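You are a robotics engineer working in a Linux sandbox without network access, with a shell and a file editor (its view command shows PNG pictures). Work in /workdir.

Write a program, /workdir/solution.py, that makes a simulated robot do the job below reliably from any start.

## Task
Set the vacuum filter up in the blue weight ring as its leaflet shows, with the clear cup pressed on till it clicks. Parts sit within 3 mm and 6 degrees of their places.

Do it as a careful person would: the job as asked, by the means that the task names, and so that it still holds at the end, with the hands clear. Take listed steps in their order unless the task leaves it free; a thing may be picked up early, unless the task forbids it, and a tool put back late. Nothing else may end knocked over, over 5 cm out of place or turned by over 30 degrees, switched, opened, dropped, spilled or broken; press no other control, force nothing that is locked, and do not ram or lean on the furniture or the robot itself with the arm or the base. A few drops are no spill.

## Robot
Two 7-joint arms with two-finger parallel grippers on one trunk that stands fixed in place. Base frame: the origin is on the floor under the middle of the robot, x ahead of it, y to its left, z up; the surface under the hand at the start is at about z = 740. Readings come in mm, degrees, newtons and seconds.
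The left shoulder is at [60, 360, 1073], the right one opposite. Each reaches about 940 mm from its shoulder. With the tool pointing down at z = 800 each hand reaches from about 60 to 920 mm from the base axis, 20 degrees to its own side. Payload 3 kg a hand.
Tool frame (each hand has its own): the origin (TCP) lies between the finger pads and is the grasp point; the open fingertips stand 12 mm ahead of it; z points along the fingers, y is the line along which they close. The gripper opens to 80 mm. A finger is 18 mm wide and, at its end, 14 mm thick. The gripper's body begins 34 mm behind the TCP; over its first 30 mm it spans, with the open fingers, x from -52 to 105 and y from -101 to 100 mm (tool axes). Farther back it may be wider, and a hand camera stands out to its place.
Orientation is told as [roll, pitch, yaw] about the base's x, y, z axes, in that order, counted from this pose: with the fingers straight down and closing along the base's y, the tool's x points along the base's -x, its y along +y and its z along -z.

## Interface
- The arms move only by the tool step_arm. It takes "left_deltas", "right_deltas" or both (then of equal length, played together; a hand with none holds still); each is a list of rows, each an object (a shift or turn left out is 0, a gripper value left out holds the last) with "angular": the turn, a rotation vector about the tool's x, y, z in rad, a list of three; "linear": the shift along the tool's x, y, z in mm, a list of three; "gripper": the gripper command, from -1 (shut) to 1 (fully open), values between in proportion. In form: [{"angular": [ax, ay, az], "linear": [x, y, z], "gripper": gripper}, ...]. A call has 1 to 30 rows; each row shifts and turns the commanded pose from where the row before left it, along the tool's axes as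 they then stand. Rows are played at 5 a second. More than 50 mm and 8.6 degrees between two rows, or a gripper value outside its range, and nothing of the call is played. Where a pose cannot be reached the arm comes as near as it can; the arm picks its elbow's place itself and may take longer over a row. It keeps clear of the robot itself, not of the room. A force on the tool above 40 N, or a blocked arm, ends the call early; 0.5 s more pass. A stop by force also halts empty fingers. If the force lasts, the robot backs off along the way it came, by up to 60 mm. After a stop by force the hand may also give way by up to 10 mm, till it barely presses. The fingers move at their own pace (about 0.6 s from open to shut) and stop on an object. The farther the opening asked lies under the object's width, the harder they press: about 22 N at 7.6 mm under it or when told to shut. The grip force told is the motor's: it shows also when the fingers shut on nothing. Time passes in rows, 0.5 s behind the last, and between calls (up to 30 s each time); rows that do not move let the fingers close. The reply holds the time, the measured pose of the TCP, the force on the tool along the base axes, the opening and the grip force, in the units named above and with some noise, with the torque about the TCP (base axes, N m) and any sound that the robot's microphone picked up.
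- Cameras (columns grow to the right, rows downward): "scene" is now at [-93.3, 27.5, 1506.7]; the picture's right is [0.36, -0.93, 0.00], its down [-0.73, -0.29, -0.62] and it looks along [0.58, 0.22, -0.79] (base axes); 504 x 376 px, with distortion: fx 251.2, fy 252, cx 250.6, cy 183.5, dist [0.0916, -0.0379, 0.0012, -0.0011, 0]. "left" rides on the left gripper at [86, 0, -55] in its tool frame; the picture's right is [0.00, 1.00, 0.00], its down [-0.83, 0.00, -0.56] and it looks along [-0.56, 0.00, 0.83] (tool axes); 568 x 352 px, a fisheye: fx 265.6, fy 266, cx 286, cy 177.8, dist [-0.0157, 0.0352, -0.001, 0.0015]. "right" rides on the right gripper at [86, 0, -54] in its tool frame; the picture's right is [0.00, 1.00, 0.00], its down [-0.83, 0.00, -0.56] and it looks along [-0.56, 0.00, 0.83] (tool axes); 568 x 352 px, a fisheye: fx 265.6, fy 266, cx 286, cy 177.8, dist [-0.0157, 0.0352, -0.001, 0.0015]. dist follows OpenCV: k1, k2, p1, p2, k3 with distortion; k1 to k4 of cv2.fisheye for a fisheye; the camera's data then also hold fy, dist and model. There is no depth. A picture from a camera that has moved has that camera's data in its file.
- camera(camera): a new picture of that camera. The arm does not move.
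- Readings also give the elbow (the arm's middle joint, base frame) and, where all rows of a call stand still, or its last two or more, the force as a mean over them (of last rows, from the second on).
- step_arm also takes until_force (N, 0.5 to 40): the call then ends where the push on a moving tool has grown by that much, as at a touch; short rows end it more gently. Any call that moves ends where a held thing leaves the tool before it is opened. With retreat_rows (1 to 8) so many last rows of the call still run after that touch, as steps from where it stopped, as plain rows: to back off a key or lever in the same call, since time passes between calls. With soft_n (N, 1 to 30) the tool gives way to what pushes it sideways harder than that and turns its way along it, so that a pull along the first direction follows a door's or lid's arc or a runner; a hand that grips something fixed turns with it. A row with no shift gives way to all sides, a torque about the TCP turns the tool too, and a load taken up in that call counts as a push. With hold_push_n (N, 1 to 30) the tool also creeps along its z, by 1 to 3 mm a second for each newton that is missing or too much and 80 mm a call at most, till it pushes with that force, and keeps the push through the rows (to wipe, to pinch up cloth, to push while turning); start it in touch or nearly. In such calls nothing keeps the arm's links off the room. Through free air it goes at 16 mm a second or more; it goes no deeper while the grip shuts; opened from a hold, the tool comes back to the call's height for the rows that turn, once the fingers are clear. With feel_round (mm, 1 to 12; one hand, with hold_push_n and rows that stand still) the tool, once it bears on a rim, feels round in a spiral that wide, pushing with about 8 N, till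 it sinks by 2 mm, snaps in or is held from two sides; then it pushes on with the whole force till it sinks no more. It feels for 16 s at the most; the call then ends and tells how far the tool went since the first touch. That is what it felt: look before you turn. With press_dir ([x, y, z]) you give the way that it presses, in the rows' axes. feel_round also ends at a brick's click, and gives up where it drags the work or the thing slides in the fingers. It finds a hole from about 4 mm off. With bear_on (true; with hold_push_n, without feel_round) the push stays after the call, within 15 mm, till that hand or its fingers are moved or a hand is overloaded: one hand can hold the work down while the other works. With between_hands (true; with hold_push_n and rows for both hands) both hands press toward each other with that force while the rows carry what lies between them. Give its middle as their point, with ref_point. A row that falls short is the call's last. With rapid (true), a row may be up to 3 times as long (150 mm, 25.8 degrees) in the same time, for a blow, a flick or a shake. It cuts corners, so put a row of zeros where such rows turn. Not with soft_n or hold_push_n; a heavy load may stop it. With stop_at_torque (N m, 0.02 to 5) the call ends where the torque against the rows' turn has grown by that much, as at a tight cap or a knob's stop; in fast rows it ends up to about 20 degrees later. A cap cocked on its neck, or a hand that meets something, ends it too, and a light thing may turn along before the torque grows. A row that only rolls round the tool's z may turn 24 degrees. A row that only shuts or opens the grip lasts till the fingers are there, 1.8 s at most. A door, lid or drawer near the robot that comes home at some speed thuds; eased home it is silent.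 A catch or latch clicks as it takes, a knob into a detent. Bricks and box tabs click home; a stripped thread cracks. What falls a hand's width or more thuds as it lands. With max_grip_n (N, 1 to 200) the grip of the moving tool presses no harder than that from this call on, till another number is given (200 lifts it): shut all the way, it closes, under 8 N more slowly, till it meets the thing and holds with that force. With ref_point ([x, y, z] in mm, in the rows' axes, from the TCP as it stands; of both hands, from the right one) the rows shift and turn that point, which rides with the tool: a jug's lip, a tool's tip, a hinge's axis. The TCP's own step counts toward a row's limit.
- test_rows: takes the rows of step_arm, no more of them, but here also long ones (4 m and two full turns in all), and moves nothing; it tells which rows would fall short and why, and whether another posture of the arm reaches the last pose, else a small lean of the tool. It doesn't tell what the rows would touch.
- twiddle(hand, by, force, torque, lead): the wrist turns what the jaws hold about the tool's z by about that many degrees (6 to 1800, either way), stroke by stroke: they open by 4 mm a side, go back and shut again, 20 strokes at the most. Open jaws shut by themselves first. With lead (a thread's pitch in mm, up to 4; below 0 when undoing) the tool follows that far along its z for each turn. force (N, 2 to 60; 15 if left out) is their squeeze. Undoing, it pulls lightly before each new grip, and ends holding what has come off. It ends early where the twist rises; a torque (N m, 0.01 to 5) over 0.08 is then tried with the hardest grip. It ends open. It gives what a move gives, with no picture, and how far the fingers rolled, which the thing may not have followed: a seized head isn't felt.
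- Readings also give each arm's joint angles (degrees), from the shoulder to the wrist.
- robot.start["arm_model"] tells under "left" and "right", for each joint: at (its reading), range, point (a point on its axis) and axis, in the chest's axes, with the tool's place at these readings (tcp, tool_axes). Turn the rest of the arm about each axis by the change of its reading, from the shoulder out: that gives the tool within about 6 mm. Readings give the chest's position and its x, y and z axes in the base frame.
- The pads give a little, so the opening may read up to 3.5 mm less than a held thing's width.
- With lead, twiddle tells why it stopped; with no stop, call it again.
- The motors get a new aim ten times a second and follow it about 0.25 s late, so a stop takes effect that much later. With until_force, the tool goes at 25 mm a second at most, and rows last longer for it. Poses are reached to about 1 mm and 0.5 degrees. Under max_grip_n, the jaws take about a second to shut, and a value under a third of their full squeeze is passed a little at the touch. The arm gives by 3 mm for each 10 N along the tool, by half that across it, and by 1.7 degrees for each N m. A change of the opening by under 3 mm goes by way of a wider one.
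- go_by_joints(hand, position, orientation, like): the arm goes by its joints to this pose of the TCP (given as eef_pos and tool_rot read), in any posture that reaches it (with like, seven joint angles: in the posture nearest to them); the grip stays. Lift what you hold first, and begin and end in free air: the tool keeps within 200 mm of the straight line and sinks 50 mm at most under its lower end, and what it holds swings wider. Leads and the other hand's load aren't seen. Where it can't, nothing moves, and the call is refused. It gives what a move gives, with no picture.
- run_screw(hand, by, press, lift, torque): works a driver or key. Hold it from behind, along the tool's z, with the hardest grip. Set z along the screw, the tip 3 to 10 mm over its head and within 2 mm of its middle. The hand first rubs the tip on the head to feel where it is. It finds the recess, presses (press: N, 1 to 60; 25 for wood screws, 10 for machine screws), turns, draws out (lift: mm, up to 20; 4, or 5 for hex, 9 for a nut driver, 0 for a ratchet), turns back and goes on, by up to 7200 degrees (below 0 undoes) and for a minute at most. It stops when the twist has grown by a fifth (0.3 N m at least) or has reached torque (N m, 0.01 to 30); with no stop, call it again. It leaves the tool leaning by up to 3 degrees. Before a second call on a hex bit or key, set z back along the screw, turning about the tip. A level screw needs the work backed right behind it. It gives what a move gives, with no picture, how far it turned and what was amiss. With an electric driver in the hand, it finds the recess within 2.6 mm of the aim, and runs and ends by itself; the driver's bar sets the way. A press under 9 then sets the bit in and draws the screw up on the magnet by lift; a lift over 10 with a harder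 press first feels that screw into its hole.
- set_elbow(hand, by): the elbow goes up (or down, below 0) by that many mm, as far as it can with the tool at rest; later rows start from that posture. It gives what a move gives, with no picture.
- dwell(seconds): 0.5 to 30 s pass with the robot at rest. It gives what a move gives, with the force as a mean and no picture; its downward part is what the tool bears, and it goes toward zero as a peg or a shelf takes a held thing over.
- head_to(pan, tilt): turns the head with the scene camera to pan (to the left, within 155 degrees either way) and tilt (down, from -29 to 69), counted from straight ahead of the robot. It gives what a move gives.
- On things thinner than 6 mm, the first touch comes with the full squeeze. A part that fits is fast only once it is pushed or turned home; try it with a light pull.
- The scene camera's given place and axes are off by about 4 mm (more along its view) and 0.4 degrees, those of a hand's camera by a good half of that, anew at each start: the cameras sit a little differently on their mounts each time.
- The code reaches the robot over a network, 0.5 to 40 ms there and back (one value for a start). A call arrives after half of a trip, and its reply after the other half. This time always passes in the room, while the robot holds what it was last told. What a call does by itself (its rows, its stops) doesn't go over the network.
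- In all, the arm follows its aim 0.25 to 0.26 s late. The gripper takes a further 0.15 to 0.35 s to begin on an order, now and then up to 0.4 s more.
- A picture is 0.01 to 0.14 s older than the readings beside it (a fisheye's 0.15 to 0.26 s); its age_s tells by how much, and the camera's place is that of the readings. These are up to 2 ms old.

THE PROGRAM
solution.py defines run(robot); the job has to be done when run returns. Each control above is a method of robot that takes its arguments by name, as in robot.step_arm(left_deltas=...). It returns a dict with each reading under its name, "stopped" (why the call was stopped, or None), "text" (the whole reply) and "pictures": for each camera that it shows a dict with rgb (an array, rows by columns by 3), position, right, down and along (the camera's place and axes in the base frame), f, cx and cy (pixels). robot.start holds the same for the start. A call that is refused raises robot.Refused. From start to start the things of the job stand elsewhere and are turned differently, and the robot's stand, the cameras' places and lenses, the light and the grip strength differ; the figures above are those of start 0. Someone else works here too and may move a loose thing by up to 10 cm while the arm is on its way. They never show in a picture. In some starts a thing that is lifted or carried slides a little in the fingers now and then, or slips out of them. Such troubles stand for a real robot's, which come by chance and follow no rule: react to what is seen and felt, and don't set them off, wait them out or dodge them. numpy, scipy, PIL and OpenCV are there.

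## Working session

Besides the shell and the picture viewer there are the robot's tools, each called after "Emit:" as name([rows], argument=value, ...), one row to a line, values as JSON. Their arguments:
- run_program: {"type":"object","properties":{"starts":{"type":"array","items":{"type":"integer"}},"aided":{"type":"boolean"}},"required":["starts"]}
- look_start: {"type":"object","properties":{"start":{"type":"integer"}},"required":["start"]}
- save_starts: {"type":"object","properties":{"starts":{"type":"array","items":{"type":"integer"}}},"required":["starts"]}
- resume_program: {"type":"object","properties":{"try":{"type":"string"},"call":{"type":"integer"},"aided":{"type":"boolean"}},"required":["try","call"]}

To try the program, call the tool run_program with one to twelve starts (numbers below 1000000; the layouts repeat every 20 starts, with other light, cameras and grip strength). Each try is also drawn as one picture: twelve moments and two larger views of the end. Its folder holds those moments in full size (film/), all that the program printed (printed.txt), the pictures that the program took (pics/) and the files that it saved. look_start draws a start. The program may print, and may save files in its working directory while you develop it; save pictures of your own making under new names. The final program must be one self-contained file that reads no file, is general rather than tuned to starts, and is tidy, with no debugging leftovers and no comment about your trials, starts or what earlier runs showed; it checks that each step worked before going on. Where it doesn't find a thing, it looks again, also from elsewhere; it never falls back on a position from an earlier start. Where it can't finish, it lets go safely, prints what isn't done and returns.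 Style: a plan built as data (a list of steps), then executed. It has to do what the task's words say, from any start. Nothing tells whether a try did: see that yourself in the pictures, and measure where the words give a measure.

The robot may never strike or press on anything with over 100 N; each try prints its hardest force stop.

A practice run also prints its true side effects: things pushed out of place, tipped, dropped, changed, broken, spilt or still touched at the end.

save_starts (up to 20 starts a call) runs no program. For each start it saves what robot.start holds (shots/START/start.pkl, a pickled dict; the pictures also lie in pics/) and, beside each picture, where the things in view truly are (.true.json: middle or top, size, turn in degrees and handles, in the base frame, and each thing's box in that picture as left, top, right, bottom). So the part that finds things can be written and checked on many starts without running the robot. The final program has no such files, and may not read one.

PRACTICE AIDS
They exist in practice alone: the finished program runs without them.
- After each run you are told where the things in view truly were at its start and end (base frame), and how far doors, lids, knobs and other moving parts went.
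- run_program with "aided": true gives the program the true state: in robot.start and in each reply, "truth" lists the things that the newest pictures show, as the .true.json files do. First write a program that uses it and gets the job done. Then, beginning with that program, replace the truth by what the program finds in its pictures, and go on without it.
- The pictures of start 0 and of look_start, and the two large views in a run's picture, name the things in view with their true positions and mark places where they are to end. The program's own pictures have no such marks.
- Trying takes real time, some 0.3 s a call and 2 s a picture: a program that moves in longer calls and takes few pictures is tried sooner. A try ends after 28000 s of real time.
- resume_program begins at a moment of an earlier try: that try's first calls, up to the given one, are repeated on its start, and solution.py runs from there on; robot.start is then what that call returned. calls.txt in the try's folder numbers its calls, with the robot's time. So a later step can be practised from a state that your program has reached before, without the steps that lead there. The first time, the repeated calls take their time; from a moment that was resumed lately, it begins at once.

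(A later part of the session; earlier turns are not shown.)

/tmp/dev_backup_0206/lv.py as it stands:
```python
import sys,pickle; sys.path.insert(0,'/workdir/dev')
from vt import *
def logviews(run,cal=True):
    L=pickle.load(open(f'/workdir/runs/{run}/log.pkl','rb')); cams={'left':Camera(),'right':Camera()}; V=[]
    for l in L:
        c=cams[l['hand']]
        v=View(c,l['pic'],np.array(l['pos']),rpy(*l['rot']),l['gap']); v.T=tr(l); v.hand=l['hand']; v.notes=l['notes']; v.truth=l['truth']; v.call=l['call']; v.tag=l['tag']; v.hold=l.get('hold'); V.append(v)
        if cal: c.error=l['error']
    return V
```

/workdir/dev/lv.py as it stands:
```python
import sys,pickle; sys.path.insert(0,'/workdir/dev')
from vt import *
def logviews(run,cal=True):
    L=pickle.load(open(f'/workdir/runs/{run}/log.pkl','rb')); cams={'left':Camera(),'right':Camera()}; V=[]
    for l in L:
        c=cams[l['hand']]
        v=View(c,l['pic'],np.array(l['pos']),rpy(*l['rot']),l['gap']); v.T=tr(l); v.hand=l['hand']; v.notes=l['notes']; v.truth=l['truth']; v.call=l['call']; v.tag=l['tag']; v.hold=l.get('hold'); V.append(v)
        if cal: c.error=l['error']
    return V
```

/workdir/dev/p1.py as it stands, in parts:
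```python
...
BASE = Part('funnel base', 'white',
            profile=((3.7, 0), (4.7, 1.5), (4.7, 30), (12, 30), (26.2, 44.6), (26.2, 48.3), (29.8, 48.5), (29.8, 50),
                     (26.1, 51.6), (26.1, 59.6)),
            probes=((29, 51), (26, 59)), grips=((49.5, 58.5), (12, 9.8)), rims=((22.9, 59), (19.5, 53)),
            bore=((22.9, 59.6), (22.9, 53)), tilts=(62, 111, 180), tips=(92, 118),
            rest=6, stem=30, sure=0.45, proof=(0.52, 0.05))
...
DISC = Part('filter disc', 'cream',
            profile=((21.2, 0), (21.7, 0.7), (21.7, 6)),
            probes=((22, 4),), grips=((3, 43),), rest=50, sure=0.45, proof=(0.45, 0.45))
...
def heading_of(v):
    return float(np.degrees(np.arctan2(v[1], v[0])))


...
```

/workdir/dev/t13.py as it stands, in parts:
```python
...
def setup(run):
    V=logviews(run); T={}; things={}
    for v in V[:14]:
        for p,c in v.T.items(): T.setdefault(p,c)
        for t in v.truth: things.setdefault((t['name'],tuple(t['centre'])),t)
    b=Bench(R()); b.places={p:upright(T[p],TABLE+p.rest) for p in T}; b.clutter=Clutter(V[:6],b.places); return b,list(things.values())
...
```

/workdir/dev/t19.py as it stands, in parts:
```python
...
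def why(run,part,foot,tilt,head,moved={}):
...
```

Emit:
run_program(starts=[220,221,222,223,224,225,226,227,228,229])

```text
start 220: the program ran to its end; ended at 520 s after 386 calls; force stops 0; side effects: none; picture: runs/043_start220/film.png
truly, at the start (base frame, mm): flask weight ring middle [508.0, 156.0, 753.0], turned -25.0 degrees; side-arm flask middle [679.0, 49.0, 792.0], turned -92.0 degrees; rubber bung middle [430.0, 353.0, 751.0], turned -78.0 degrees; funnel base middle [625.0, -52.0, 776.0], turned -91.0 degrees; sieve plate middle [547.0, -50.0, 792.0], turned -91.0 degrees; filter disc middle [472.0, -49.0, 793.0], turned -91.0 degrees; funnel lid middle [366.0, 199.0, 753.0], turned 107.0 degrees; funnel cup middle [653.0, 155.0, 774.0], turned 59.0 degrees; funnel stand middle [547.0, -50.0, 765.0], turned -91.0 degrees; exhaust poppet middle [526.0, 430.0, 757.0], turned -90.0 degrees; tails jar middle [520.0, -175.0, 761.0], turned -90.0 degrees; pump vane middle [575.0, 430.0, 771.0], turned -90.0 degrees; pump vane middle [622.0, 430.0, 771.0], turned -90.0 degrees; main jar middle [490.0, -255.0, 761.0], turned -90.0 degrees; rotor stand middle [600.0, 430.0, 753.0], turned -90.0 degrees; exhaust cap middle [430.0, 560.0, 755.0], turned -90.0 degrees
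truly, at the end (base frame, mm): flask weight ring middle [508.0, 156.0, 753.0], turned -25.0 degrees; side-arm flask middle [507.0, 154.0, 800.0], turned -92.0 degrees; rubber bung middle [508.0, 157.0, 849.0], turned -64.0 degrees; funnel base middle [508.0, 157.0, 861.0], turned -82.0 degrees; filter disc middle [507.0, 158.0, 891.0], turned -82.0 degrees; funnel lid middle [508.0, 157.0, 956.0], turned 117.0 degrees; funnel cup middle [508.0, 157.0, 916.0], turned 59.0 degrees; exhaust cap middle [430.0, 560.0, 755.0], turned -90.0 degrees; brown carton left bottom flap middle [428.0, -495.0, 748.0], turned to 0.0 degrees (shut 90.0, open 0.0); brown carton front bottom flap middle [424.0, -525.0, 742.0], turned to 0.0 degrees (shut 90.0, open 0.0); drive coupling middle [495.0, 540.0, 750.0], turned -90.0 degrees; brown carton left wall middle [515.0, -495.0, 748.0], turned to 2.0 degrees (shut 90.0, open 0.0); exhaust poppet middle [526.0, 430.0, 757.0], turned -90.0 degrees; inlet strainer middle [430.0, 640.0, 752.0], turned -90.0 degrees; brown carton middle [515.0, -525.0, 742.0], turned -90.0 degrees; brass thumb nut middle [495.0, 605.0, 748.0], turned -90.0 degrees
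truly, parts that move: brown carton left bottom flap turns from 90 (shut) to 0 (open) degrees: 0 at the start, 0 to 0 on the way, 0 at the end; brown carton front bottom flap turns from 90 (shut) to 0 (open) degrees: 0 at the start, 0 to 0 on the way, 0 at the end; brown carton left wall turns from 90 (shut) to 0 (open) degrees: 2 at the start, 2 to 2 on the way, 2 at the end; brown carton back bottom flap turns from 90 (shut) to 0 (open) degrees: 0 at the start, 0 to 0 on the way, 0 at the end
Setback: the left hand has lost what it held
The vacuum filter is set up.

start 221: the program ran to its end; ended at 362 s after 275 calls; force stops 0; side effects: none; picture: runs/043_start221/film.png
truly, at the start (base frame, mm): flask weight ring middle [515.0, -54.0, 753.0], turned 176.0 degrees; side-arm flask middle [415.0, 103.0, 792.0], turned -68.0 degrees; rubber bung middle [311.0, -136.0, 751.0], turned 44.0 degrees; funnel base middle [589.0, -205.0, 776.0], turned -73.0 degrees; sieve plate middle [515.0, -228.0, 792.0], turned -73.0 degrees; filter disc middle [443.0, -251.0, 793.0], turned -73.0 degrees; funnel lid middle [340.0, 205.0, 753.0], turned 132.0 degrees; funnel cup middle [332.0, -44.0, 774.0], turned -104.0 degrees; funnel stand middle [515.0, -228.0, 765.0], turned -73.0 degrees; tails jar middle [420.0, -325.0, 761.0], turned -90.0 degrees; shipping label middle [515.0, -450.0, 815.0], turned -90.0 degrees; main jar middle [390.0, -405.0, 761.0], turned -90.0 degrees; label feeder middle [541.0, -450.0, 777.0], turned -90.0 degrees; vacuum filter leaflet middle [777.0, -33.0, 873.0], turned -87.0 degrees; slotted rotor middle [574.0, 280.0, 782.0], turned -90.0 degrees; heads jar middle [390.0, -485.0, 761.0], turned -90.0 degrees
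truly, at the end (base frame, mm): flask weight ring middle [515.0, -54.0, 753.0], turned 176.0 degrees; side-arm flask middle [515.0, -56.0, 800.0], turned -78.0 degrees; rubber bung middle [515.0, -53.0, 849.0], turned 55.0 degrees; funnel base middle [515.0, -53.0, 861.0], turned -63.0 degrees; filter disc middle [515.0, -53.0, 891.0], turned -73.0 degrees; funnel lid middle [515.0, -54.0, 956.0], turned 112.0 degrees; funnel cup middle [515.0, -53.0, 916.0], turned -114.0 degrees; shipping label middle [515.0, -450.0, 815.0], turned -90.0 degrees; heads jar middle [390.0, -485.0, 761.0], turned -90.0 degrees; inlet strainer middle [330.0, 490.0, 752.0], turned -90.0 degrees; brass thumb nut middle [395.0, 515.0, 748.0], turned -90.0 degrees; brass thumb nut middle [395.0, 455.0, 748.0], turned -90.0 degrees; main jar middle [390.0, -405.0, 761.0], turned -90.0 degrees; exhaust cap middle [330.0, 410.0, 755.0], turned -90.0 degrees; cold pack middle [305.0, -440.0, 751.0], turned -90.0 degrees; drive coupling middle [395.0, 390.0, 750.0], turned -90.0 degrees
truly, parts that move: brown carton left wall turns from 90 (shut) to 0 (open) degrees: 2 at the start, 2 to 2 on the way, 2 at the end; brown carton left bottom flap turns from 90 (shut) to 0 (open) degrees: 0 at the start, 0 to 0 on the way, 0 at the end
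The vacuum filter is set up.

start 222: the program ran to its end; ended at 359 s after 273 calls; force stops 0; side effects: none; picture: runs/043_start222/film.png
truly, at the start (base frame, mm): flask weight ring middle [513.0, 44.0, 753.0], turned 161.0 degrees; side-arm flask middle [653.0, 115.0, 792.0], turned 119.0 degrees; rubber bung middle [446.0, 236.0, 751.0], turned 96.0 degrees; funnel base middle [620.0, -134.0, 776.0], turned -89.0 degrees; sieve plate middle [542.0, -135.0, 792.0], turned -89.0 degrees; filter disc middle [467.0, -136.0, 793.0], turned -89.0 degrees; funnel lid middle [388.0, -143.0, 753.0], turned 91.0 degrees; funnel cup middle [339.0, 29.0, 774.0], turned 29.0 degrees; tails jar middle [470.0, -275.0, 761.0], turned -90.0 degrees; pump vane middle [572.0, 330.0, 771.0], turned -90.0 degrees; pump vane middle [525.0, 330.0, 771.0], turned -90.0 degrees; slotted rotor middle [624.0, 330.0, 782.0], turned -90.0 degrees; rotor stand middle [550.0, 330.0, 753.0], turned -90.0 degrees; exhaust poppet middle [476.0, 330.0, 757.0], turned -90.0 degrees; funnel stand middle [542.0, -135.0, 765.0], turned -89.0 degrees; shipping label middle [565.0, -400.0, 815.0], turned -90.0 degrees
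truly, at the end (base frame, mm): flask weight ring middle [513.0, 44.0, 753.0], turned 161.0 degrees; side-arm flask middle [512.0, 46.0, 800.0], turned 109.0 degrees; rubber bung middle [513.0, 44.0, 849.0], turned 82.0 degrees; funnel base middle [513.0, 44.0, 861.0], turned -79.0 degrees; filter disc middle [513.0, 44.0, 891.0], turned -78.0 degrees; funnel lid middle [513.0, 44.0, 956.0], turned 91.0 degrees; funnel cup middle [513.0, 44.0, 916.0], turned 39.0 degrees; exhaust cap middle [380.0, 460.0, 755.0], turned -90.0 degrees; heads jar middle [440.0, -435.0, 761.0], turned -90.0 degrees; inlet strainer middle [380.0, 540.0, 752.0], turned -90.0 degrees; brass thumb nut middle [445.0, 505.0, 748.0], turned -90.0 degrees; shipping label middle [565.0, -400.0, 815.0], turned -90.0 degrees; drive coupling middle [445.0, 440.0, 750.0], turned -90.0 degrees; brass thumb nut middle [445.0, 565.0, 748.0], turned -90.0 degrees; brown carton left bottom flap middle [378.0, -595.0, 748.0], turned to 0.0 degrees (shut 90.0, open 0.0); cold pack middle [355.0, -390.0, 751.0], turned -90.0 degrees
truly, parts that move: brown carton left bottom flap turns from 90 (shut) to 0 (open) degrees: 0 at the start, 0 to 0 on the way, 0 at the end; brown carton left wall turns from 90 (shut) to 0 (open) degrees: 2 at the start, 2 to 2 on the way, 2 at the end; brown carton front bottom flap turns from 90 (shut) to 0 (open) degrees: 0 at the start, 0 to 0 on the way, 0 at the end
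The vacuum filter is set up.

start 223: the program ran to its end; ended at 426 s after 314 calls; force stops 0; side effects: none; picture: runs/043_start223/film.png
truly, at the start (base frame, mm): flask weight ring middle [542.0, -41.0, 753.0], turned -71.0 degrees; side-arm flask middle [427.0, 104.0, 792.0], turned 29.0 degrees; rubber bung middle [421.0, -87.0, 751.0], turned -22.0 degrees; funnel base middle [592.0, -214.0, 776.0], turned -98.0 degrees; sieve plate middle [515.0, -203.0, 792.0], turned -98.0 degrees; filter disc middle [441.0, -193.0, 793.0], turned -98.0 degrees; funnel lid middle [320.0, 135.0, 753.0], turned -162.0 degrees; funnel cup middle [318.0, -93.0, 774.0], turned 64.0 degrees; pump vane middle [522.0, 280.0, 771.0], turned -90.0 degrees; pump vane middle [475.0, 280.0, 771.0], turned -90.0 degrees; slotted rotor middle [574.0, 280.0, 782.0], turned -90.0 degrees; rotor stand middle [500.0, 280.0, 753.0], turned -90.0 degrees; shipping label middle [515.0, -450.0, 815.0], turned -90.0 degrees; exhaust poppet middle [426.0, 280.0, 757.0], turned -90.0 degrees; label feeder middle [541.0, -450.0, 777.0], turned -90.0 degrees; tails jar middle [420.0, -325.0, 761.0], turned -90.0 degrees
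truly, at the end (base frame, mm): flask weight ring middle [542.0, -41.0, 753.0], turned -71.0 degrees; side-arm flask middle [544.0, -41.0, 800.0], turned 19.0 degrees; rubber bung middle [541.0, -42.0, 849.0], turned -31.0 degrees; funnel base middle [541.0, -42.0, 861.0], turned -88.0 degrees; filter disc middle [541.0, -41.0, 891.0], turned -91.0 degrees; funnel lid middle [541.0, -42.0, 956.0], turned -172.0 degrees; funnel cup middle [541.0, -42.0, 916.0], turned 74.0 degrees; shipping label middle [515.0, -450.0, 815.0], turned -90.0 degrees; heads jar middle [390.0, -485.0, 761.0], turned -90.0 degrees; brass thumb nut middle [395.0, 515.0, 748.0], turned -90.0 degrees; inlet strainer middle [330.0, 490.0, 752.0], turned -90.0 degrees; main jar middle [390.0, -405.0, 761.0], turned -90.0 degrees; brass thumb nut middle [395.0, 455.0, 748.0], turned -90.0 degrees; exhaust cap middle [330.0, 410.0, 755.0], turned -90.0 degrees; cold pack middle [305.0, -440.0, 751.0], turned -90.0 degrees; label feeder middle [541.0, -450.0, 777.0], turned -90.0 degrees
truly, parts that move: brown carton left wall turns from 90 (shut) to 0 (open) degrees: 2 at the start, 2 to 2 on the way, 2 at the end; brown carton left bottom flap turns from 90 (shut) to 0 (open) degrees: 0 at the start, 0 to 0 on the way, 0 at the end
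Setback: the cup is no longer where it was
The vacuum filter is set up.

start 224: the program ran to its end; ended at 407 s after 299 calls; force stops 0; side effects: none; picture: runs/043_start224/film.png
truly, at the start (base frame, mm): flask weight ring middle [316.0, 45.0, 753.0], turned -24.0 degrees; side-arm flask middle [486.0, 38.0, 792.0], turned 51.0 degrees; rubber bung middle [286.0, -118.0, 751.0], turned -86.0 degrees; funnel base middle [585.0, -111.0, 776.0], turned -84.0 degrees; sieve plate middle [508.0, -119.0, 792.0], turned -84.0 degrees; filter disc middle [433.0, -128.0, 793.0], turned -84.0 degrees; funnel lid middle [360.0, 211.0, 753.0], turned 94.0 degrees; funnel cup middle [619.0, 93.0, 774.0], turned 44.0 degrees; slotted rotor middle [574.0, 330.0, 782.0], turned -90.0 degrees; shipping label middle [515.0, -400.0, 815.0], turned -90.0 degrees; pump vane middle [522.0, 330.0, 771.0], turned -90.0 degrees; pump vane middle [475.0, 330.0, 771.0], turned -90.0 degrees; label feeder middle [541.0, -400.0, 777.0], turned -90.0 degrees; rotor stand middle [500.0, 330.0, 753.0], turned -90.0 degrees; funnel stand middle [508.0, -119.0, 765.0], turned -84.0 degrees; exhaust poppet middle [426.0, 330.0, 757.0], turned -90.0 degrees
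truly, at the end (base frame, mm): flask weight ring middle [316.0, 45.0, 753.0], turned -24.0 degrees; side-arm flask middle [317.0, 48.0, 800.0], turned 61.0 degrees; rubber bung middle [316.0, 45.0, 849.0], turned -75.0 degrees; funnel base middle [316.0, 45.0, 861.0], turned -75.0 degrees; filter disc middle [316.0, 45.0, 891.0], turned -75.0 degrees; funnel lid middle [316.0, 45.0, 956.0], turned 63.0 degrees; funnel cup middle [316.0, 45.0, 916.0], turned 34.0 degrees; shipping label middle [515.0, -400.0, 815.0], turned -90.0 degrees; heads jar middle [390.0, -435.0, 761.0], turned -90.0 degrees; exhaust cap middle [330.0, 460.0, 755.0], turned -90.0 degrees; brass thumb nut middle [395.0, 505.0, 748.0], turned -90.0 degrees; inlet strainer middle [330.0, 540.0, 752.0], turned -90.0 degrees; drive coupling middle [395.0, 440.0, 750.0], turned -90.0 degrees; brass thumb nut middle [395.0, 565.0, 748.0], turned -90.0 degrees; brown carton left wall middle [415.0, -595.0, 748.0], turned to 2.0 degrees (shut 90.0, open 0.0); pump block middle [490.0, 520.0, 775.0], turned -90.0 degrees
truly, parts that move: brown carton left wall turns from 90 (shut) to 0 (open) degrees: 2 at the start, 2 to 2 on the way, 2 at the end; brown carton left bottom flap turns from 90 (shut) to 0 (open) degrees: 0 at the start, 0 to 0 on the way, 0 at the end
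The vacuum filter is set up.

start 225: the program ran to its end; ended at 400 s after 301 calls; force stops 0; side effects: none; picture: runs/043_start225/film.png
truly, at the start (base frame, mm): flask weight ring middle [434.0, -120.0, 753.0], turned 11.0 degrees; side-arm flask middle [576.0, -68.0, 792.0], turned 144.0 degrees; rubber bung middle [287.0, -148.0, 751.0], turned 5.0 degrees; funnel base middle [592.0, -287.0, 776.0], turned -99.0 degrees; sieve plate middle [515.0, -275.0, 792.0], turned -99.0 degrees; filter disc middle [441.0, -263.0, 793.0], turned -99.0 degrees; funnel lid middle [311.0, 207.0, 753.0], turned -125.0 degrees; funnel cup middle [393.0, 68.0, 774.0], turned -92.0 degrees; shipping label middle [515.0, -500.0, 815.0], turned -90.0 degrees; label feeder middle [541.0, -500.0, 777.0], turned -90.0 degrees; pump vane middle [475.0, 230.0, 771.0], turned -90.0 degrees; pump vane middle [522.0, 230.0, 771.0], turned -90.0 degrees; slotted rotor middle [574.0, 230.0, 782.0], turned -90.0 degrees; exhaust poppet middle [426.0, 230.0, 757.0], turned -90.0 degrees; tails jar middle [420.0, -375.0, 761.0], turned -90.0 degrees; rotor stand middle [500.0, 230.0, 753.0], turned -90.0 degrees
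truly, at the end (base frame, mm): flask weight ring middle [434.0, -120.0, 753.0], turned 11.0 degrees; side-arm flask middle [431.0, -118.0, 800.0], turned 144.0 degrees; rubber bung middle [434.0, -120.0, 849.0], turned -3.0 degrees; funnel base middle [435.0, -120.0, 861.0], turned -89.0 degrees; sieve plate middle [434.0, -120.0, 886.0], turned -89.0 degrees; filter disc middle [435.0, -120.0, 891.0], turned -99.0 degrees; funnel lid middle [434.0, -120.0, 956.0], turned -136.0 degrees; funnel cup middle [435.0, -120.0, 916.0], turned -103.0 degrees; shipping label middle [515.0, -500.0, 815.0], turned -90.0 degrees; heads jar middle [390.0, -535.0, 761.0], turned -90.0 degrees; main jar middle [390.0, -455.0, 761.0], turned -90.0 degrees; brass thumb nut middle [395.0, 465.0, 748.0], turned -90.0 degrees; inlet strainer middle [330.0, 440.0, 752.0], turned -90.0 degrees; cold pack middle [305.0, -490.0, 751.0], turned -90.0 degrees; brass thumb nut middle [395.0, 405.0, 748.0], turned -90.0 degrees; stator cover middle [370.0, 580.0, 750.0], turned -90.0 degrees
truly, parts that move: brown carton left wall turns from 90 (shut) to 0 (open) degrees: 2 at the start, 2 to 2 on the way, 2 at the end; brown carton left bottom flap turns from 90 (shut) to 0 (open) degrees: 0 at the start, 0 to 0 on the way, 0 at the end
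The vacuum filter is set up.

start 226: the program ran to its end; ended at 354 s after 278 calls; force stops 0; side effects: none; picture: runs/043_start226/film.png
truly, at the start (base frame, mm): flask weight ring middle [615.0, -116.0, 753.0], turned -98.0 degrees; side-arm flask middle [491.0, -196.0, 792.0], turned 82.0 degrees; rubber bung middle [735.0, -180.0, 751.0], turned 161.0 degrees; funnel base middle [753.0, -293.0, 776.0], turned -96.0 degrees; sieve plate middle [676.0, -284.0, 792.0], turned -96.0 degrees; filter disc middle [601.0, -275.0, 793.0], turned -96.0 degrees; funnel lid middle [533.0, 54.0, 753.0], turned -136.0 degrees; funnel cup middle [747.0, -18.0, 774.0], turned -97.0 degrees; tails jar middle [570.0, -375.0, 761.0], turned -90.0 degrees; funnel stand middle [676.0, -284.0, 765.0], turned -96.0 degrees; shipping label middle [665.0, -500.0, 815.0], turned -90.0 degrees; main jar middle [540.0, -455.0, 761.0], turned -90.0 degrees; label feeder middle [691.0, -500.0, 777.0], turned -90.0 degrees; cold pack middle [455.0, -490.0, 751.0], turned -90.0 degrees; heads jar middle [540.0, -535.0, 761.0], turned -90.0 degrees; exhaust poppet middle [576.0, 230.0, 757.0], turned -90.0 degrees
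truly, at the end (base frame, mm): flask weight ring middle [615.0, -116.0, 753.0], turned -98.0 degrees; side-arm flask middle [615.0, -115.0, 800.0], turned 82.0 degrees; rubber bung middle [615.0, -117.0, 849.0], turned -156.0 degrees; funnel base middle [616.0, -117.0, 861.0], turned -87.0 degrees; sieve plate middle [616.0, -117.0, 886.0], turned -87.0 degrees; filter disc middle [615.0, -117.0, 891.0], turned -94.0 degrees; funnel lid middle [615.0, -117.0, 956.0], turned -145.0 degrees; funnel cup middle [616.0, -117.0, 916.0], turned -87.0 degrees; cold pack middle [455.0, -490.0, 751.0], turned -90.0 degrees; inlet strainer middle [480.0, 440.0, 752.0], turned -90.0 degrees; heads jar middle [540.0, -535.0, 761.0], turned -90.0 degrees; main jar middle [540.0, -455.0, 761.0], turned -90.0 degrees; exhaust cap middle [480.0, 360.0, 755.0], turned -90.0 degrees; brass thumb nut middle [545.0, 465.0, 748.0], turned -90.0 degrees; stator cover middle [520.0, 580.0, 750.0], turned -90.0 degrees; brass thumb nut middle [545.0, 405.0, 748.0], turned -90.0 degrees
truly, parts that move: brown carton left bottom flap turns from 90 (shut) to 0 (open) degrees: 0 at the start, 0 to 0 on the way, 0 at the end; brown carton front bottom flap turns from 90 (shut) to 0 (open) degrees: 0 at the start, 0 to 0 on the way, 0 at the end
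The vacuum filter is set up.

start 227: the program ran to its end; ended at 393 s after 306 calls; force stops 0; side effects: none; picture: runs/043_start227/film.png
truly, at the start (base frame, mm): flask weight ring middle [609.0, 42.0, 753.0], turned -10.0 degrees; side-arm flask middle [744.0, 168.0, 792.0], turned 81.0 degrees; rubber bung middle [483.0, 148.0, 751.0], turned 13.0 degrees; funnel base middle [635.0, -128.0, 776.0], turned -92.0 degrees; sieve plate middle [557.0, -126.0, 792.0], turned -92.0 degrees; filter disc middle [482.0, -124.0, 793.0], turned -92.0 degrees; funnel lid middle [539.0, 278.0, 753.0], turned 12.0 degrees; funnel cup middle [594.0, 174.0, 774.0], turned -34.0 degrees; tails jar middle [570.0, -225.0, 761.0], turned -90.0 degrees; shipping label middle [665.0, -350.0, 815.0], turned -90.0 degrees; funnel stand middle [557.0, -126.0, 765.0], turned -92.0 degrees; main jar middle [540.0, -305.0, 761.0], turned -90.0 degrees; label feeder middle [691.0, -350.0, 777.0], turned -90.0 degrees; pump vane middle [625.0, 380.0, 771.0], turned -90.0 degrees; heads jar middle [540.0, -385.0, 761.0], turned -90.0 degrees; pump vane middle [672.0, 380.0, 771.0], turned -90.0 degrees
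truly, at the end (base frame, mm): flask weight ring middle [609.0, 42.0, 753.0], turned -10.0 degrees; side-arm flask middle [609.0, 44.0, 800.0], turned 81.0 degrees; rubber bung middle [610.0, 41.0, 849.0], turned 12.0 degrees; funnel base middle [610.0, 42.0, 861.0], turned -82.0 degrees; filter disc middle [610.0, 41.0, 891.0], turned -81.0 degrees; funnel lid middle [610.0, 41.0, 956.0], turned -19.0 degrees; funnel cup middle [610.0, 42.0, 916.0], turned -33.0 degrees; exhaust cap middle [480.0, 510.0, 755.0], turned -90.0 degrees; brown carton left bottom flap middle [478.0, -545.0, 748.0], turned to 0.0 degrees (shut 90.0, open 0.0); inlet strainer middle [480.0, 590.0, 752.0], turned -90.0 degrees; brown carton front bottom flap middle [474.0, -575.0, 742.0], turned to 0.0 degrees (shut 90.0, open 0.0); drive coupling middle [545.0, 490.0, 750.0], turned -90.0 degrees; brass thumb nut middle [545.0, 555.0, 748.0], turned -90.0 degrees; cold pack middle [455.0, -340.0, 751.0], turned -90.0 degrees; heads jar middle [540.0, -385.0, 761.0], turned -90.0 degrees; brown carton left wall middle [565.0, -545.0, 748.0], turned to 2.0 degrees (shut 90.0, open 0.0)
truly, parts that move: brown carton left bottom flap turns from 90 (shut) to 0 (open) degrees: 0 at the start, 0 to 0 on the way, 0 at the end; brown carton front bottom flap turns from 90 (shut) to 0 (open) degrees: 0 at the start, 0 to 0 on the way, 0 at the end; brown carton left wall turns from 90 (shut) to 0 (open) degrees: 2 at the start, 2 to 2 on the way, 2 at the end
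The vacuum filter is set up.

start 228: the program ran to its end; ended at 394 s after 308 calls; force stops 0; side effects: none; picture: runs/043_start228/film.png
truly, at the start (base frame, mm): flask weight ring middle [489.0, -50.0, 753.0], turned 165.0 degrees; side-arm flask middle [662.0, 4.0, 792.0], turned -168.0 degrees; rubber bung middle [731.0, -183.0, 751.0], turned -4.0 degrees; funnel base middle [661.0, -251.0, 776.0], turned -103.0 degrees; sieve plate middle [585.0, -233.0, 792.0], turned -103.0 degrees; filter disc middle [512.0, -216.0, 793.0], turned -103.0 degrees; funnel lid middle [512.0, 112.0, 753.0], turned -44.0 degrees; funnel cup middle [613.0, 139.0, 774.0], turned 76.0 degrees; tails jar middle [570.0, -325.0, 761.0], turned -90.0 degrees; funnel stand middle [585.0, -233.0, 765.0], turned -103.0 degrees; main jar middle [540.0, -405.0, 761.0], turned -90.0 degrees; shipping label middle [665.0, -450.0, 815.0], turned -90.0 degrees; cold pack middle [455.0, -440.0, 751.0], turned -90.0 degrees; heads jar middle [540.0, -485.0, 761.0], turned -90.0 degrees; label feeder middle [691.0, -450.0, 777.0], turned -90.0 degrees; exhaust poppet middle [576.0, 280.0, 757.0], turned -90.0 degrees
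truly, at the end (base frame, mm): flask weight ring middle [489.0, -50.0, 753.0], turned 165.0 degrees; side-arm flask middle [486.0, -51.0, 800.0], turned -178.0 degrees; rubber bung middle [489.0, -50.0, 849.0], turned 17.0 degrees; funnel base middle [489.0, -50.0, 861.0], turned -84.0 degrees; filter disc middle [489.0, -51.0, 891.0], turned -83.0 degrees; funnel lid middle [489.0, -50.0, 956.0], turned -54.0 degrees; funnel cup middle [489.0, -50.0, 916.0], turned 77.0 degrees; inlet strainer middle [480.0, 490.0, 752.0], turned -90.0 degrees; cold pack middle [455.0, -440.0, 751.0], turned -90.0 degrees; exhaust cap middle [480.0, 410.0, 755.0], turned -90.0 degrees; heads jar middle [540.0, -485.0, 761.0], turned -90.0 degrees; brass thumb nut middle [545.0, 515.0, 748.0], turned -90.0 degrees; main jar middle [540.0, -405.0, 761.0], turned -90.0 degrees; brass thumb nut middle [545.0, 455.0, 748.0], turned -90.0 degrees; brown carton left bottom flap middle [478.0, -645.0, 748.0], turned to 0.0 degrees (shut 90.0, open 0.0); drive coupling middle [545.0, 390.0, 750.0], turned -90.0 degrees
truly, parts that move: brown carton left bottom flap turns from 90 (shut) to 0 (open) degrees: 0 at the start, 0 to 0 on the way, 0 at the end; brown carton front bottom flap turns from 90 (shut) to 0 (open) degrees: 0 at the start, 0 to 0 on the way, 0 at the end; brown carton left wall turns from 90 (shut) to 0 (open) degrees: 2 at the start, 2 to 2 on the way, 2 at the end
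The vacuum filter is set up.

start 229: the program ran to its end; ended at 383 s after 296 calls; force stops 0; side effects: none; picture: runs/043_start229/film.png
truly, at the start (base frame, mm): flask weight ring middle [570.0, 90.0, 753.0], turned -101.0 degrees; side-arm flask middle [731.0, 105.0, 792.0], turned -130.0 degrees; rubber bung middle [384.0, 270.0, 751.0], turned 166.0 degrees; funnel base middle [591.0, -61.0, 776.0], turned -61.0 degrees; sieve plate middle [523.0, -99.0, 792.0], turned -61.0 degrees; filter disc middle [457.0, -135.0, 793.0], turned -61.0 degrees; funnel lid middle [474.0, 259.0, 753.0], turned 150.0 degrees; funnel cup middle [441.0, 146.0, 774.0], turned -54.0 degrees; exhaust poppet middle [526.0, 380.0, 757.0], turned -90.0 degrees; pump vane middle [575.0, 380.0, 771.0], turned -90.0 degrees; exhaust cap middle [430.0, 510.0, 755.0], turned -90.0 degrees; drive coupling middle [495.0, 490.0, 750.0], turned -90.0 degrees; pump vane middle [622.0, 380.0, 771.0], turned -90.0 degrees; rotor stand middle [600.0, 380.0, 753.0], turned -90.0 degrees; brass thumb nut middle [495.0, 555.0, 748.0], turned -90.0 degrees; inlet strainer middle [430.0, 590.0, 752.0], turned -90.0 degrees
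truly, at the end (base frame, mm): flask weight ring middle [570.0, 90.0, 753.0], turned -101.0 degrees; side-arm flask middle [568.0, 88.0, 800.0], turned -130.0 degrees; rubber bung middle [570.0, 90.0, 849.0], turned 163.0 degrees; funnel base middle [570.0, 89.0, 861.0], turned -61.0 degrees; filter disc middle [570.0, 89.0, 891.0], turned -52.0 degrees; funnel lid middle [570.0, 90.0, 956.0], turned 130.0 degrees; funnel cup middle [570.0, 89.0, 916.0], turned -54.0 degrees; exhaust cap middle [430.0, 510.0, 755.0], turned -90.0 degrees; brown carton left bottom flap middle [428.0, -545.0, 748.0], turned to 0.0 degrees (shut 90.0, open 0.0); inlet strainer middle [430.0, 590.0, 752.0], turned -90.0 degrees; brown carton front bottom flap middle [424.0, -575.0, 742.0], turned to 0.0 degrees (shut 90.0, open 0.0); drive coupling middle [495.0, 490.0, 750.0], turned -90.0 degrees; heads jar middle [490.0, -385.0, 761.0], turned -90.0 degrees; brass thumb nut middle [495.0, 555.0, 748.0], turned -90.0 degrees; brown carton left wall middle [515.0, -545.0, 748.0], turned to 2.0 degrees (shut 90.0, open 0.0); cold pack middle [405.0, -340.0, 751.0], turned -90.0 degrees
truly, parts that move: brown carton left bottom flap turns from 90 (shut) to 0 (open) degrees: 0 at the start, 0 to 0 on the way, 0 at the end; brown carton front bottom flap turns from 90 (shut) to 0 (open) degrees: 0 at the start, 0 to 0 on the way, 0 at the end; brown carton left wall turns from 90 (shut) to 0 (open) degrees: 2 at the start, 2 to 2 on the way, 2 at the end
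The vacuum filter is set up.
```

View /workdir/runs/043_start220/film.png

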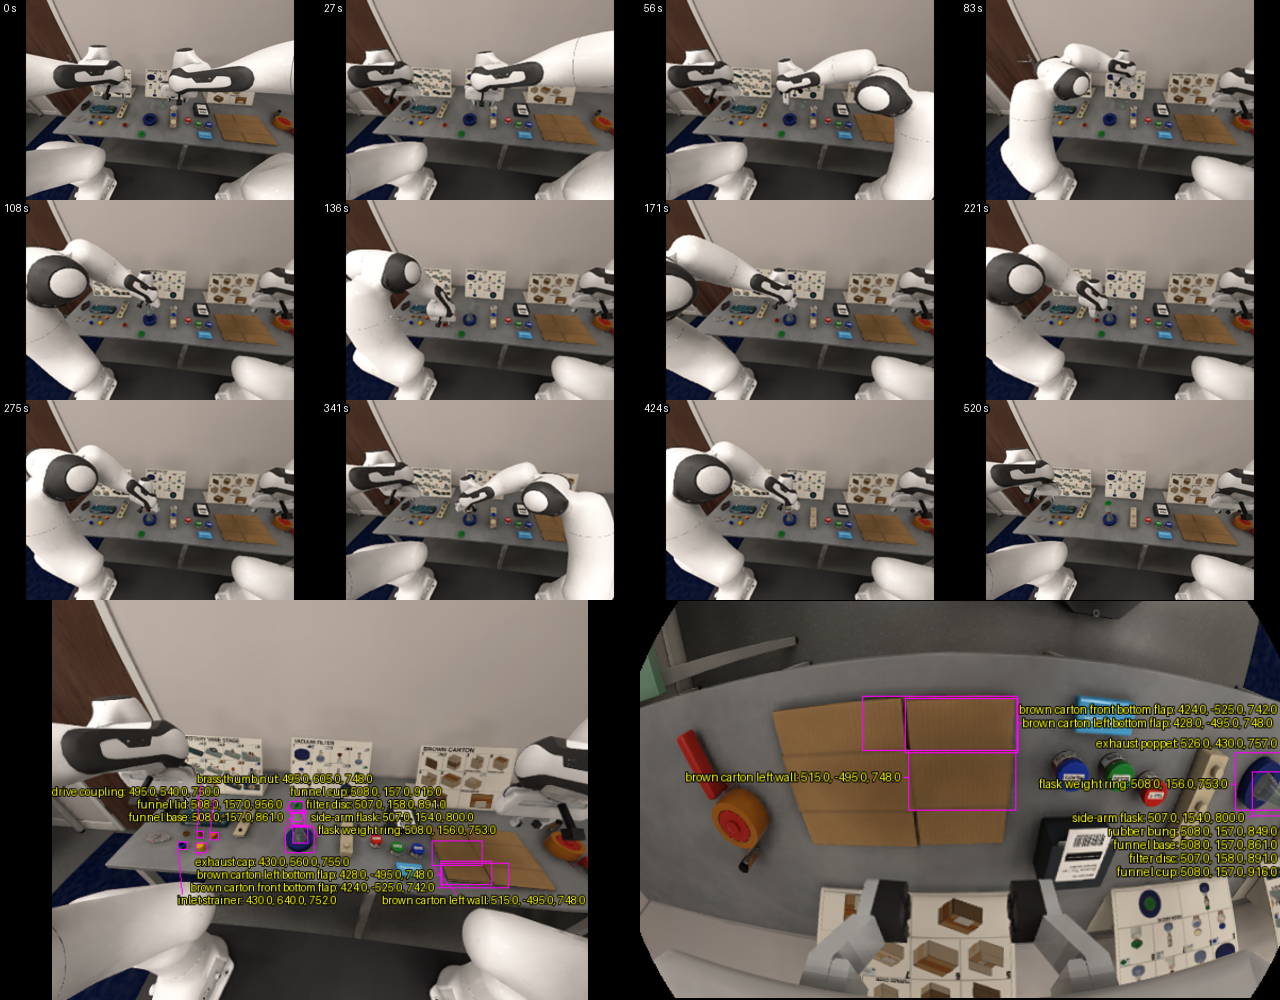

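```bash
cd /workdir; cp solution.py dev/v6/solution_final.py; cat dev/t17.py; echo ------; cat dev/t18.py; echo -----; cat dev/t19.py; echo ----; cat dev/vt.py
```

```text
# offline: chains of regrasps for fallen parts
from t13 import *
import t13
G=t13.__dict__
def chain(b,step):
    part=step.part; o=[]
    for k in range(5):
        c=choose_hold(b,step)
        if c is None: o.append('NONE near %s'%[(p.name,int(np.linalg.norm(q.foot[:2]-b.places[part].foot[:2]))) for p,q in b.places.items() if p is not part and np.linalg.norm(q.foot[:2]-b.places[part].foot[:2])<130]); return o,False
        hold,pose=c
        kind=LAST[3][:4]; o.append('%s %s %s w%s'%(kind,LAST[5][5:],LAST[7][5:],LAST[8]))
        if kind=='dire': return o,True
        b.hold=hold; del b.places[part]; got=[]
        Bench.travel=lambda s,a,t,x:None; Arm.feel=lambda s,t,x,f:got.append((t,x)); G['let_go']=lambda b:None
        try: set_aside(b)
        except Setback: o.append('NOROOM'); return o,False
        finally: b.hold=None
        p=hold.pose(*got[0]); t=part.settles(p.tilt); o.append('(down %.0f->%d c%.0f)'%(p.tilt,t,LAST[-1]))
        b.places[part]=resting(part,part.middle(p)[:2],leaning(t,np.degrees(np.arctan2(p.axis[1],p.axis[0]))))
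    return o,False
rng=np.random.default_rng(int(sys.argv[1])); names=sys.argv[2].split(',')
for run in sys.argv[3:]:
    run=run.rstrip('/').split('/')[-1]; b,things=setup(run)
    for step in PLAN:
        part=step.part; home=b.places[part]
        for k in range(2*(part.name in names or names==['all'])):
            for _ in range(100):
                a=rng.uniform(0,6.28); u=rng.uniform(); xy=u*home.foot[:2]+(1-u)*b.places[RING].foot[:2]+rng.uniform(20,130)*np.array([np.cos(a),np.sin(a)])
                tilt=rng.choice(part.tilts[(part is not BASE):] or (0,))
                pose=resting(part,xy,leaning(tilt,rng.uniform(0,360)))
                if free(b,things,part,pose): break
            else: continue
            b.places[part]=pose; t0=time.time(); o,ok=chain(b,step)
            print('ok  ' if ok else 'FAIL',run[-7:],part.name,'tilt',tilt,xy.round(),' '.join(o),'%.0fs'%(time.time()-t0),flush=True)
        b.places[part]=b.seat(step); b.stack.append(part)
------
# offline: parts lying on / against the ring or the stand
import sys
src=open('/workdir/dev/t17.py').read().split('rng=np.random')[0]; exec(src)
rng=np.random.default_rng(int(sys.argv[1])); kinds=sys.argv[2].split(',')
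def near(b,part,kind):
    for _ in range(200):
        a=rng.uniform(0,6.28); d=np.array([np.cos(a),np.sin(a)]); tilt=rng.choice(part.tilts); fr=leaning(tilt,rng.uniform(0,360))
        c=b.clutter.stand.place(np.array([rng.uniform(-80,80),0,0]))[:2] if kind=='stand' else b.places[RING].foot[:2]
        gap=rng.uniform(0,12 if kind=='on' else 25)
        for r in np.arange(20,200,1.):
            pose=resting(part,c+r*d,fr).shifted(RING.height*UP*(kind=='on')); P=part.hull(pose)
            obs=[(STAND,b.clutter.stand)] if kind=='stand' else [(FLASK,b.places[FLASK])] if kind=='on' else [(RING,b.places[RING])]+b.stacked()
            if min(o.distance(q,P).min() for o,q in obs)>gap and r>(60 if kind=='ring' else 35): break
        if kind=='on' and r>58: continue
        sv=dict(b.places)
        for o in b.stack: del b.places[o]
        ok=free(b,[t for t in things if t['name']!='funnel stand' or kind!='stand'],part,pose); b.places=sv
        if ok and (kind!='stand' or np.linalg.norm(pose.foot[:2]-b.places[RING].foot[:2])>110): return pose
for run in sys.argv[3:]:
    run=run.rstrip('/').split('/')[-1]; b,things=setup(run)
    for step in PLAN:
        part=step.part
        for kind in kinds:
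            if kind=='on' and part in(FLASK,BASE,CUP): continue
            pose=near(b,part,kind)
            if pose is None: continue
            b.places[part]=pose; b.reached_for=[]; t0=time.time(); o,ok=chain(b,step)
            print('ok  ' if ok else 'FAIL',kind,run[-8:],part.name,'tilt %.0f'%pose.tilt,(part.middle(pose)-b.places[RING].foot).round(),' '.join(o),flush=True)
        b.places[part]=b.seat(step); b.stack.append(part)
-----
import sys
src=open('/workdir/dev/t17.py').read().split('rng=np.random')[0]; exec(src)
def why(run,part,foot,tilt,head,moved={}):
    b,things=setup(run)
    for step in PLAN:
        if step.part is part: break
        b.places[step.part]=b.seat(step); b.stack.append(step.part)
    pose=Pose(np.array(foot,float),leaning(tilt,head)); b.places[part]=pose; b.places.update(moved); res=[]
    print(run,part.name,'ring',b.places[RING].foot)
    for arm,band,lean in product(b.arms,part.grips,range(-180,180,10)):
        for ahead,hold in ways_to_hold(arm,part,band,lean):
          for spin in range(0,360,10):
            sp=pose.spun(spin)
            if abs(sp.frame[2,1])>.12: continue
            t=hold.tool(sp); sh=arm.shape(*t,hold.least_opening)
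            if t[1][2,2]>-.3: continue
            room=[b.distance_to_parts(p,[part]).min()-r for p,r in sh]; tab=[p[:,2].min()-TABLE-r for p,r in sh]
            cl=[b.clutter.distance(p).min()-r for p,r in sh]; me=[part.distance(sp,p).min() for p,r in sh]
            res.append((min(room[0]-1,room[1]-1,room[2]-1,tab[0]-.5,tab[1]-4,tab[2]-3,me[1]-3),arm.effort(*t),arm.side,band[1],lean,ahead,tool_angles(t[1]).round(),np.round(room),np.round(tab),np.round(cl),'strain %.0f'%b.strain(arm,*t,hold.least_opening,[(part,sp)])))
    res.sort(key=lambda r:-r[0])
    for r in res[:2]+[r for r in res if r[1]<np.inf][:6]: print('  %.1f eff %.1f'%r[:2],*r[2:])
if __name__=='__main__':
    V=logviews('037_start130'); n=[t for v in V for t in v.notes if t[0]=='identify'][-1]; h=heading_of(n[3][:,2]); print(h)
    why('037_start130',BASE,(603.5,-103.6,743.5),62,h)
----
import sys; sys.path.insert(0,'/workdir/dev')
from data import *
exec(open('/workdir/dev/p1.py').read())
import os
for _p in '23': exec(open(f'/workdir/dev/p{_p}.py').read())
np.set_printoptions(precision=2,suppress=True,linewidth=200)
def rpy(r,p,y): return Rotation.from_euler('xyz',[r,p,y],degrees=True).as_matrix()@np.diag([-1.,1.,-1.])
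TN={'flask weight ring':RING,'side-arm flask':FLASK,'rubber bung':BUNG,'funnel base':BASE,'sieve plate':SIEVE,'filter disc':DISC,'funnel cup':CUP,'funnel lid':LID}
def tr(l):
    o={}
    for t in l['truth']:
        if t['name'] in TN:
            c=np.array(t['centre'][:2])
            if TN[t['name']] is FLASK: a=np.radians(t['yaw']); c=c-2.5*np.array([np.cos(a),np.sin(a)])
            o[TN[t['name']]]=c
    return o
def views(s):
    L=load(s); cams={'left':Camera(),'right':Camera()}; V=[]
    for l in L[:-1]:
        v=View(cams[l['hand']],l['pic'],np.array(l['pos']),rpy(*l['rot']),l['gap']); v.tag=l['tag']; v.T=tr(l); v.hand=l['hand']; V.append(v)
    return V
def cal(V):
    C=[v for v in V if v.tag=='cal']
    g=likely_places(RING,C,TABLE,C[0].T[RING]-40,C[0].T[RING]+40)[0][1]
    return calibrate(C[0].camera,C,upright(g,TABLE))
def draw(v,part,pose,half=None,sc=5,others=(),gain=1.0,dots=True):
    P,T=edge_points(part,pose,v,others); uv=v.project(pose.place(P))
    c=(uv.max(0)+uv.min(0))/2 if len(uv) else v.project(pose.foot); half=half or (np.ptp(uv,axis=0).max()/2+8 if len(uv) else 40)
    sc=200/half
    g=np.stack(np.meshgrid(np.arange(400)/sc-half,np.arange(400)/sc-half),-1)
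    q=(c-g).astype(np.float32); im=cv2.remap(v.rgb/v.camera.table_rgb,q[...,0],q[...,1],cv2.INTER_CUBIC)
    im=np.clip(110+(im-np.median(im))*110*gain if gain!=1 else im*110,0,255).astype(np.uint8)
    if dots:
        for p in (c-uv+half)*sc: cv2.circle(im,(int(round(p[0])),int(round(p[1]))),1,(255,255,0),-1)
    return im
TAG={k:v for k,v in TN.items()}
```

```bash
cd /workdir/dev; cat t13.py; cat > t25.py <<'E'
from t19 import *
why('036_start215',DISC,(374.5,-27.7,765.3),0,0)
V=logviews('042_start149'); n=[t for v in V for t in v.notes if t[0]=='identify'][-1]; h=heading_of(n[3][:,2]); print(h)
why('042_start149',BASE,(559.4,25,743.5),62,h)
why('037_start130',BASE,(603.5,-103.6,743.5),62,19)
b,th=setup('036_start215'); print({p.name:q.foot.round() for p,q in b.places.items()})
E
time python3 t25.py
```

```text
# offline: how often is a moved / fallen part graspable
from lv import *
import time
for _p in '45': exec(open(f'/workdir/dev/p{_p}.py').read())
LAST=[]
def note(*a,**k): LAST[:]=a
class R:
    Refused=KeyError
    start={s+k:v for s in('left','right') for k,v in {'_joint angles':[0]*7,'_eef_pos':[380,500*(1 if s=='left' else -1),1080],'_tool_rot':[0,0,0],'_finger_gap':80}.items()}
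Arm.reaches=lambda s,t,a:True
Bench.make_way=lambda s,a:None
def setup(run):
    V=logviews(run); T={}; things={}
    for v in V[:14]:
        for p,c in v.T.items(): T.setdefault(p,c)
        for t in v.truth: things.setdefault((t['name'],tuple(t['centre'])),t)
    b=Bench(R()); b.places={p:upright(T[p],TABLE+p.rest) for p in T}; b.clutter=Clutter(V[:6],b.places); return b,list(things.values())
def free(b,things,part,pose):
    P=part.hull(pose)
    if b.distance_to_parts(P*[1,1,0]+[0,0,745],[part]).min()<3: return False
    for t in things:
        if t['name'] in TN or 'size' not in t: continue
        a=np.radians(t.get('yaw',0)); d=P[:,:2]-t['centre'][:2]; u=d@[np.cos(a),np.sin(a)]; w=d@[-np.sin(a),np.cos(a)]
        if np.any((abs(u)<t['size'][0]/2+3)&(abs(w)<t['size'][1]/2+3)): return False
    return P[:,0].min()>b.clutter.front-30
if __name__=='__main__':
  rng=np.random.default_rng(int(sys.argv[1])); lying=sys.argv[2]=='1'
  for run in sys.argv[3:]:
    run=run.rstrip('/').split('/')[-1]; b,things=setup(run); o=[]
    for step in PLAN:
        part=step.part; home=b.places[part]
        for k in range(3):
            for _ in range(100):
                a=rng.uniform(0,6.28); xy=home.foot[:2]+rng.uniform(50,100)*np.array([np.cos(a),np.sin(a)])
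                tilt=rng.choice(part.tilts[1:] or (0,)) if lying else 0
                pose=resting(part,xy,leaning(tilt,rng.uniform(0,360)))
                if free(b,things,part,pose): break
            else: continue
            b.places[part]=pose; t0=time.time()
            try: choose_hold(b,step); r='%s %s %s'%(LAST[3][:3],LAST[5],LAST[7])
            except Setback as e: r='NONE'
            bad='NONE' in r or (not lying and 'rig' in r) or float(r.split()[2])>60+100*lying
            if bad or len(sys.argv)<5: print(run,part.name,'tilt',tilt,xy.round(),'ring',b.places[RING].foot[:2].round(),r,'%.1fs'%(time.time()-t0))
            o.append(bad)
        b.places[part]=b.seat(step); b.stack.append(part)
    print(run,sum(o),'of',len(o))Traceback (most recent call last):
  File "/workdir/dev/t25.py", line 2, in <module>
    why('036_start215',DISC,(374.5,-27.7,765.3),0,0)
    ~~~^^^^^^^^^^^^^^^^^^^^^^^^^^^^^^^^^^^^^^^^^^^^^
  File "/workdir/dev/t19.py", line 4, in why
    b,things=setup(run)
             ~~~~~^^^^^
  File "/workdir/dev/t13.py", line 17, in setup
    b=Bench(R()); b.places={p:upright(T[p],TABLE+p.rest) for p in T}; b.clutter=Clutter(V[:6],b.places); return b,list(things.values())
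                                                                                ~~~~~~~^^^^^^^^^^^^^^^^
  File "<string>", line 13, in __init__
  File "<string>", line 30, in _bare_table
    return _nx.concatenate(arrs, 0, dtype=dtype, casting=casting)
           ~~~~~~~~~~~~~~~^^^^^^^^^^^^^^^^^^^^^^^^^^^^^^^^^^^^^^^
ValueError: need at least one array to concatenate

real	0m1.577s
user	0m1.367s
sys	0m0.309s
```

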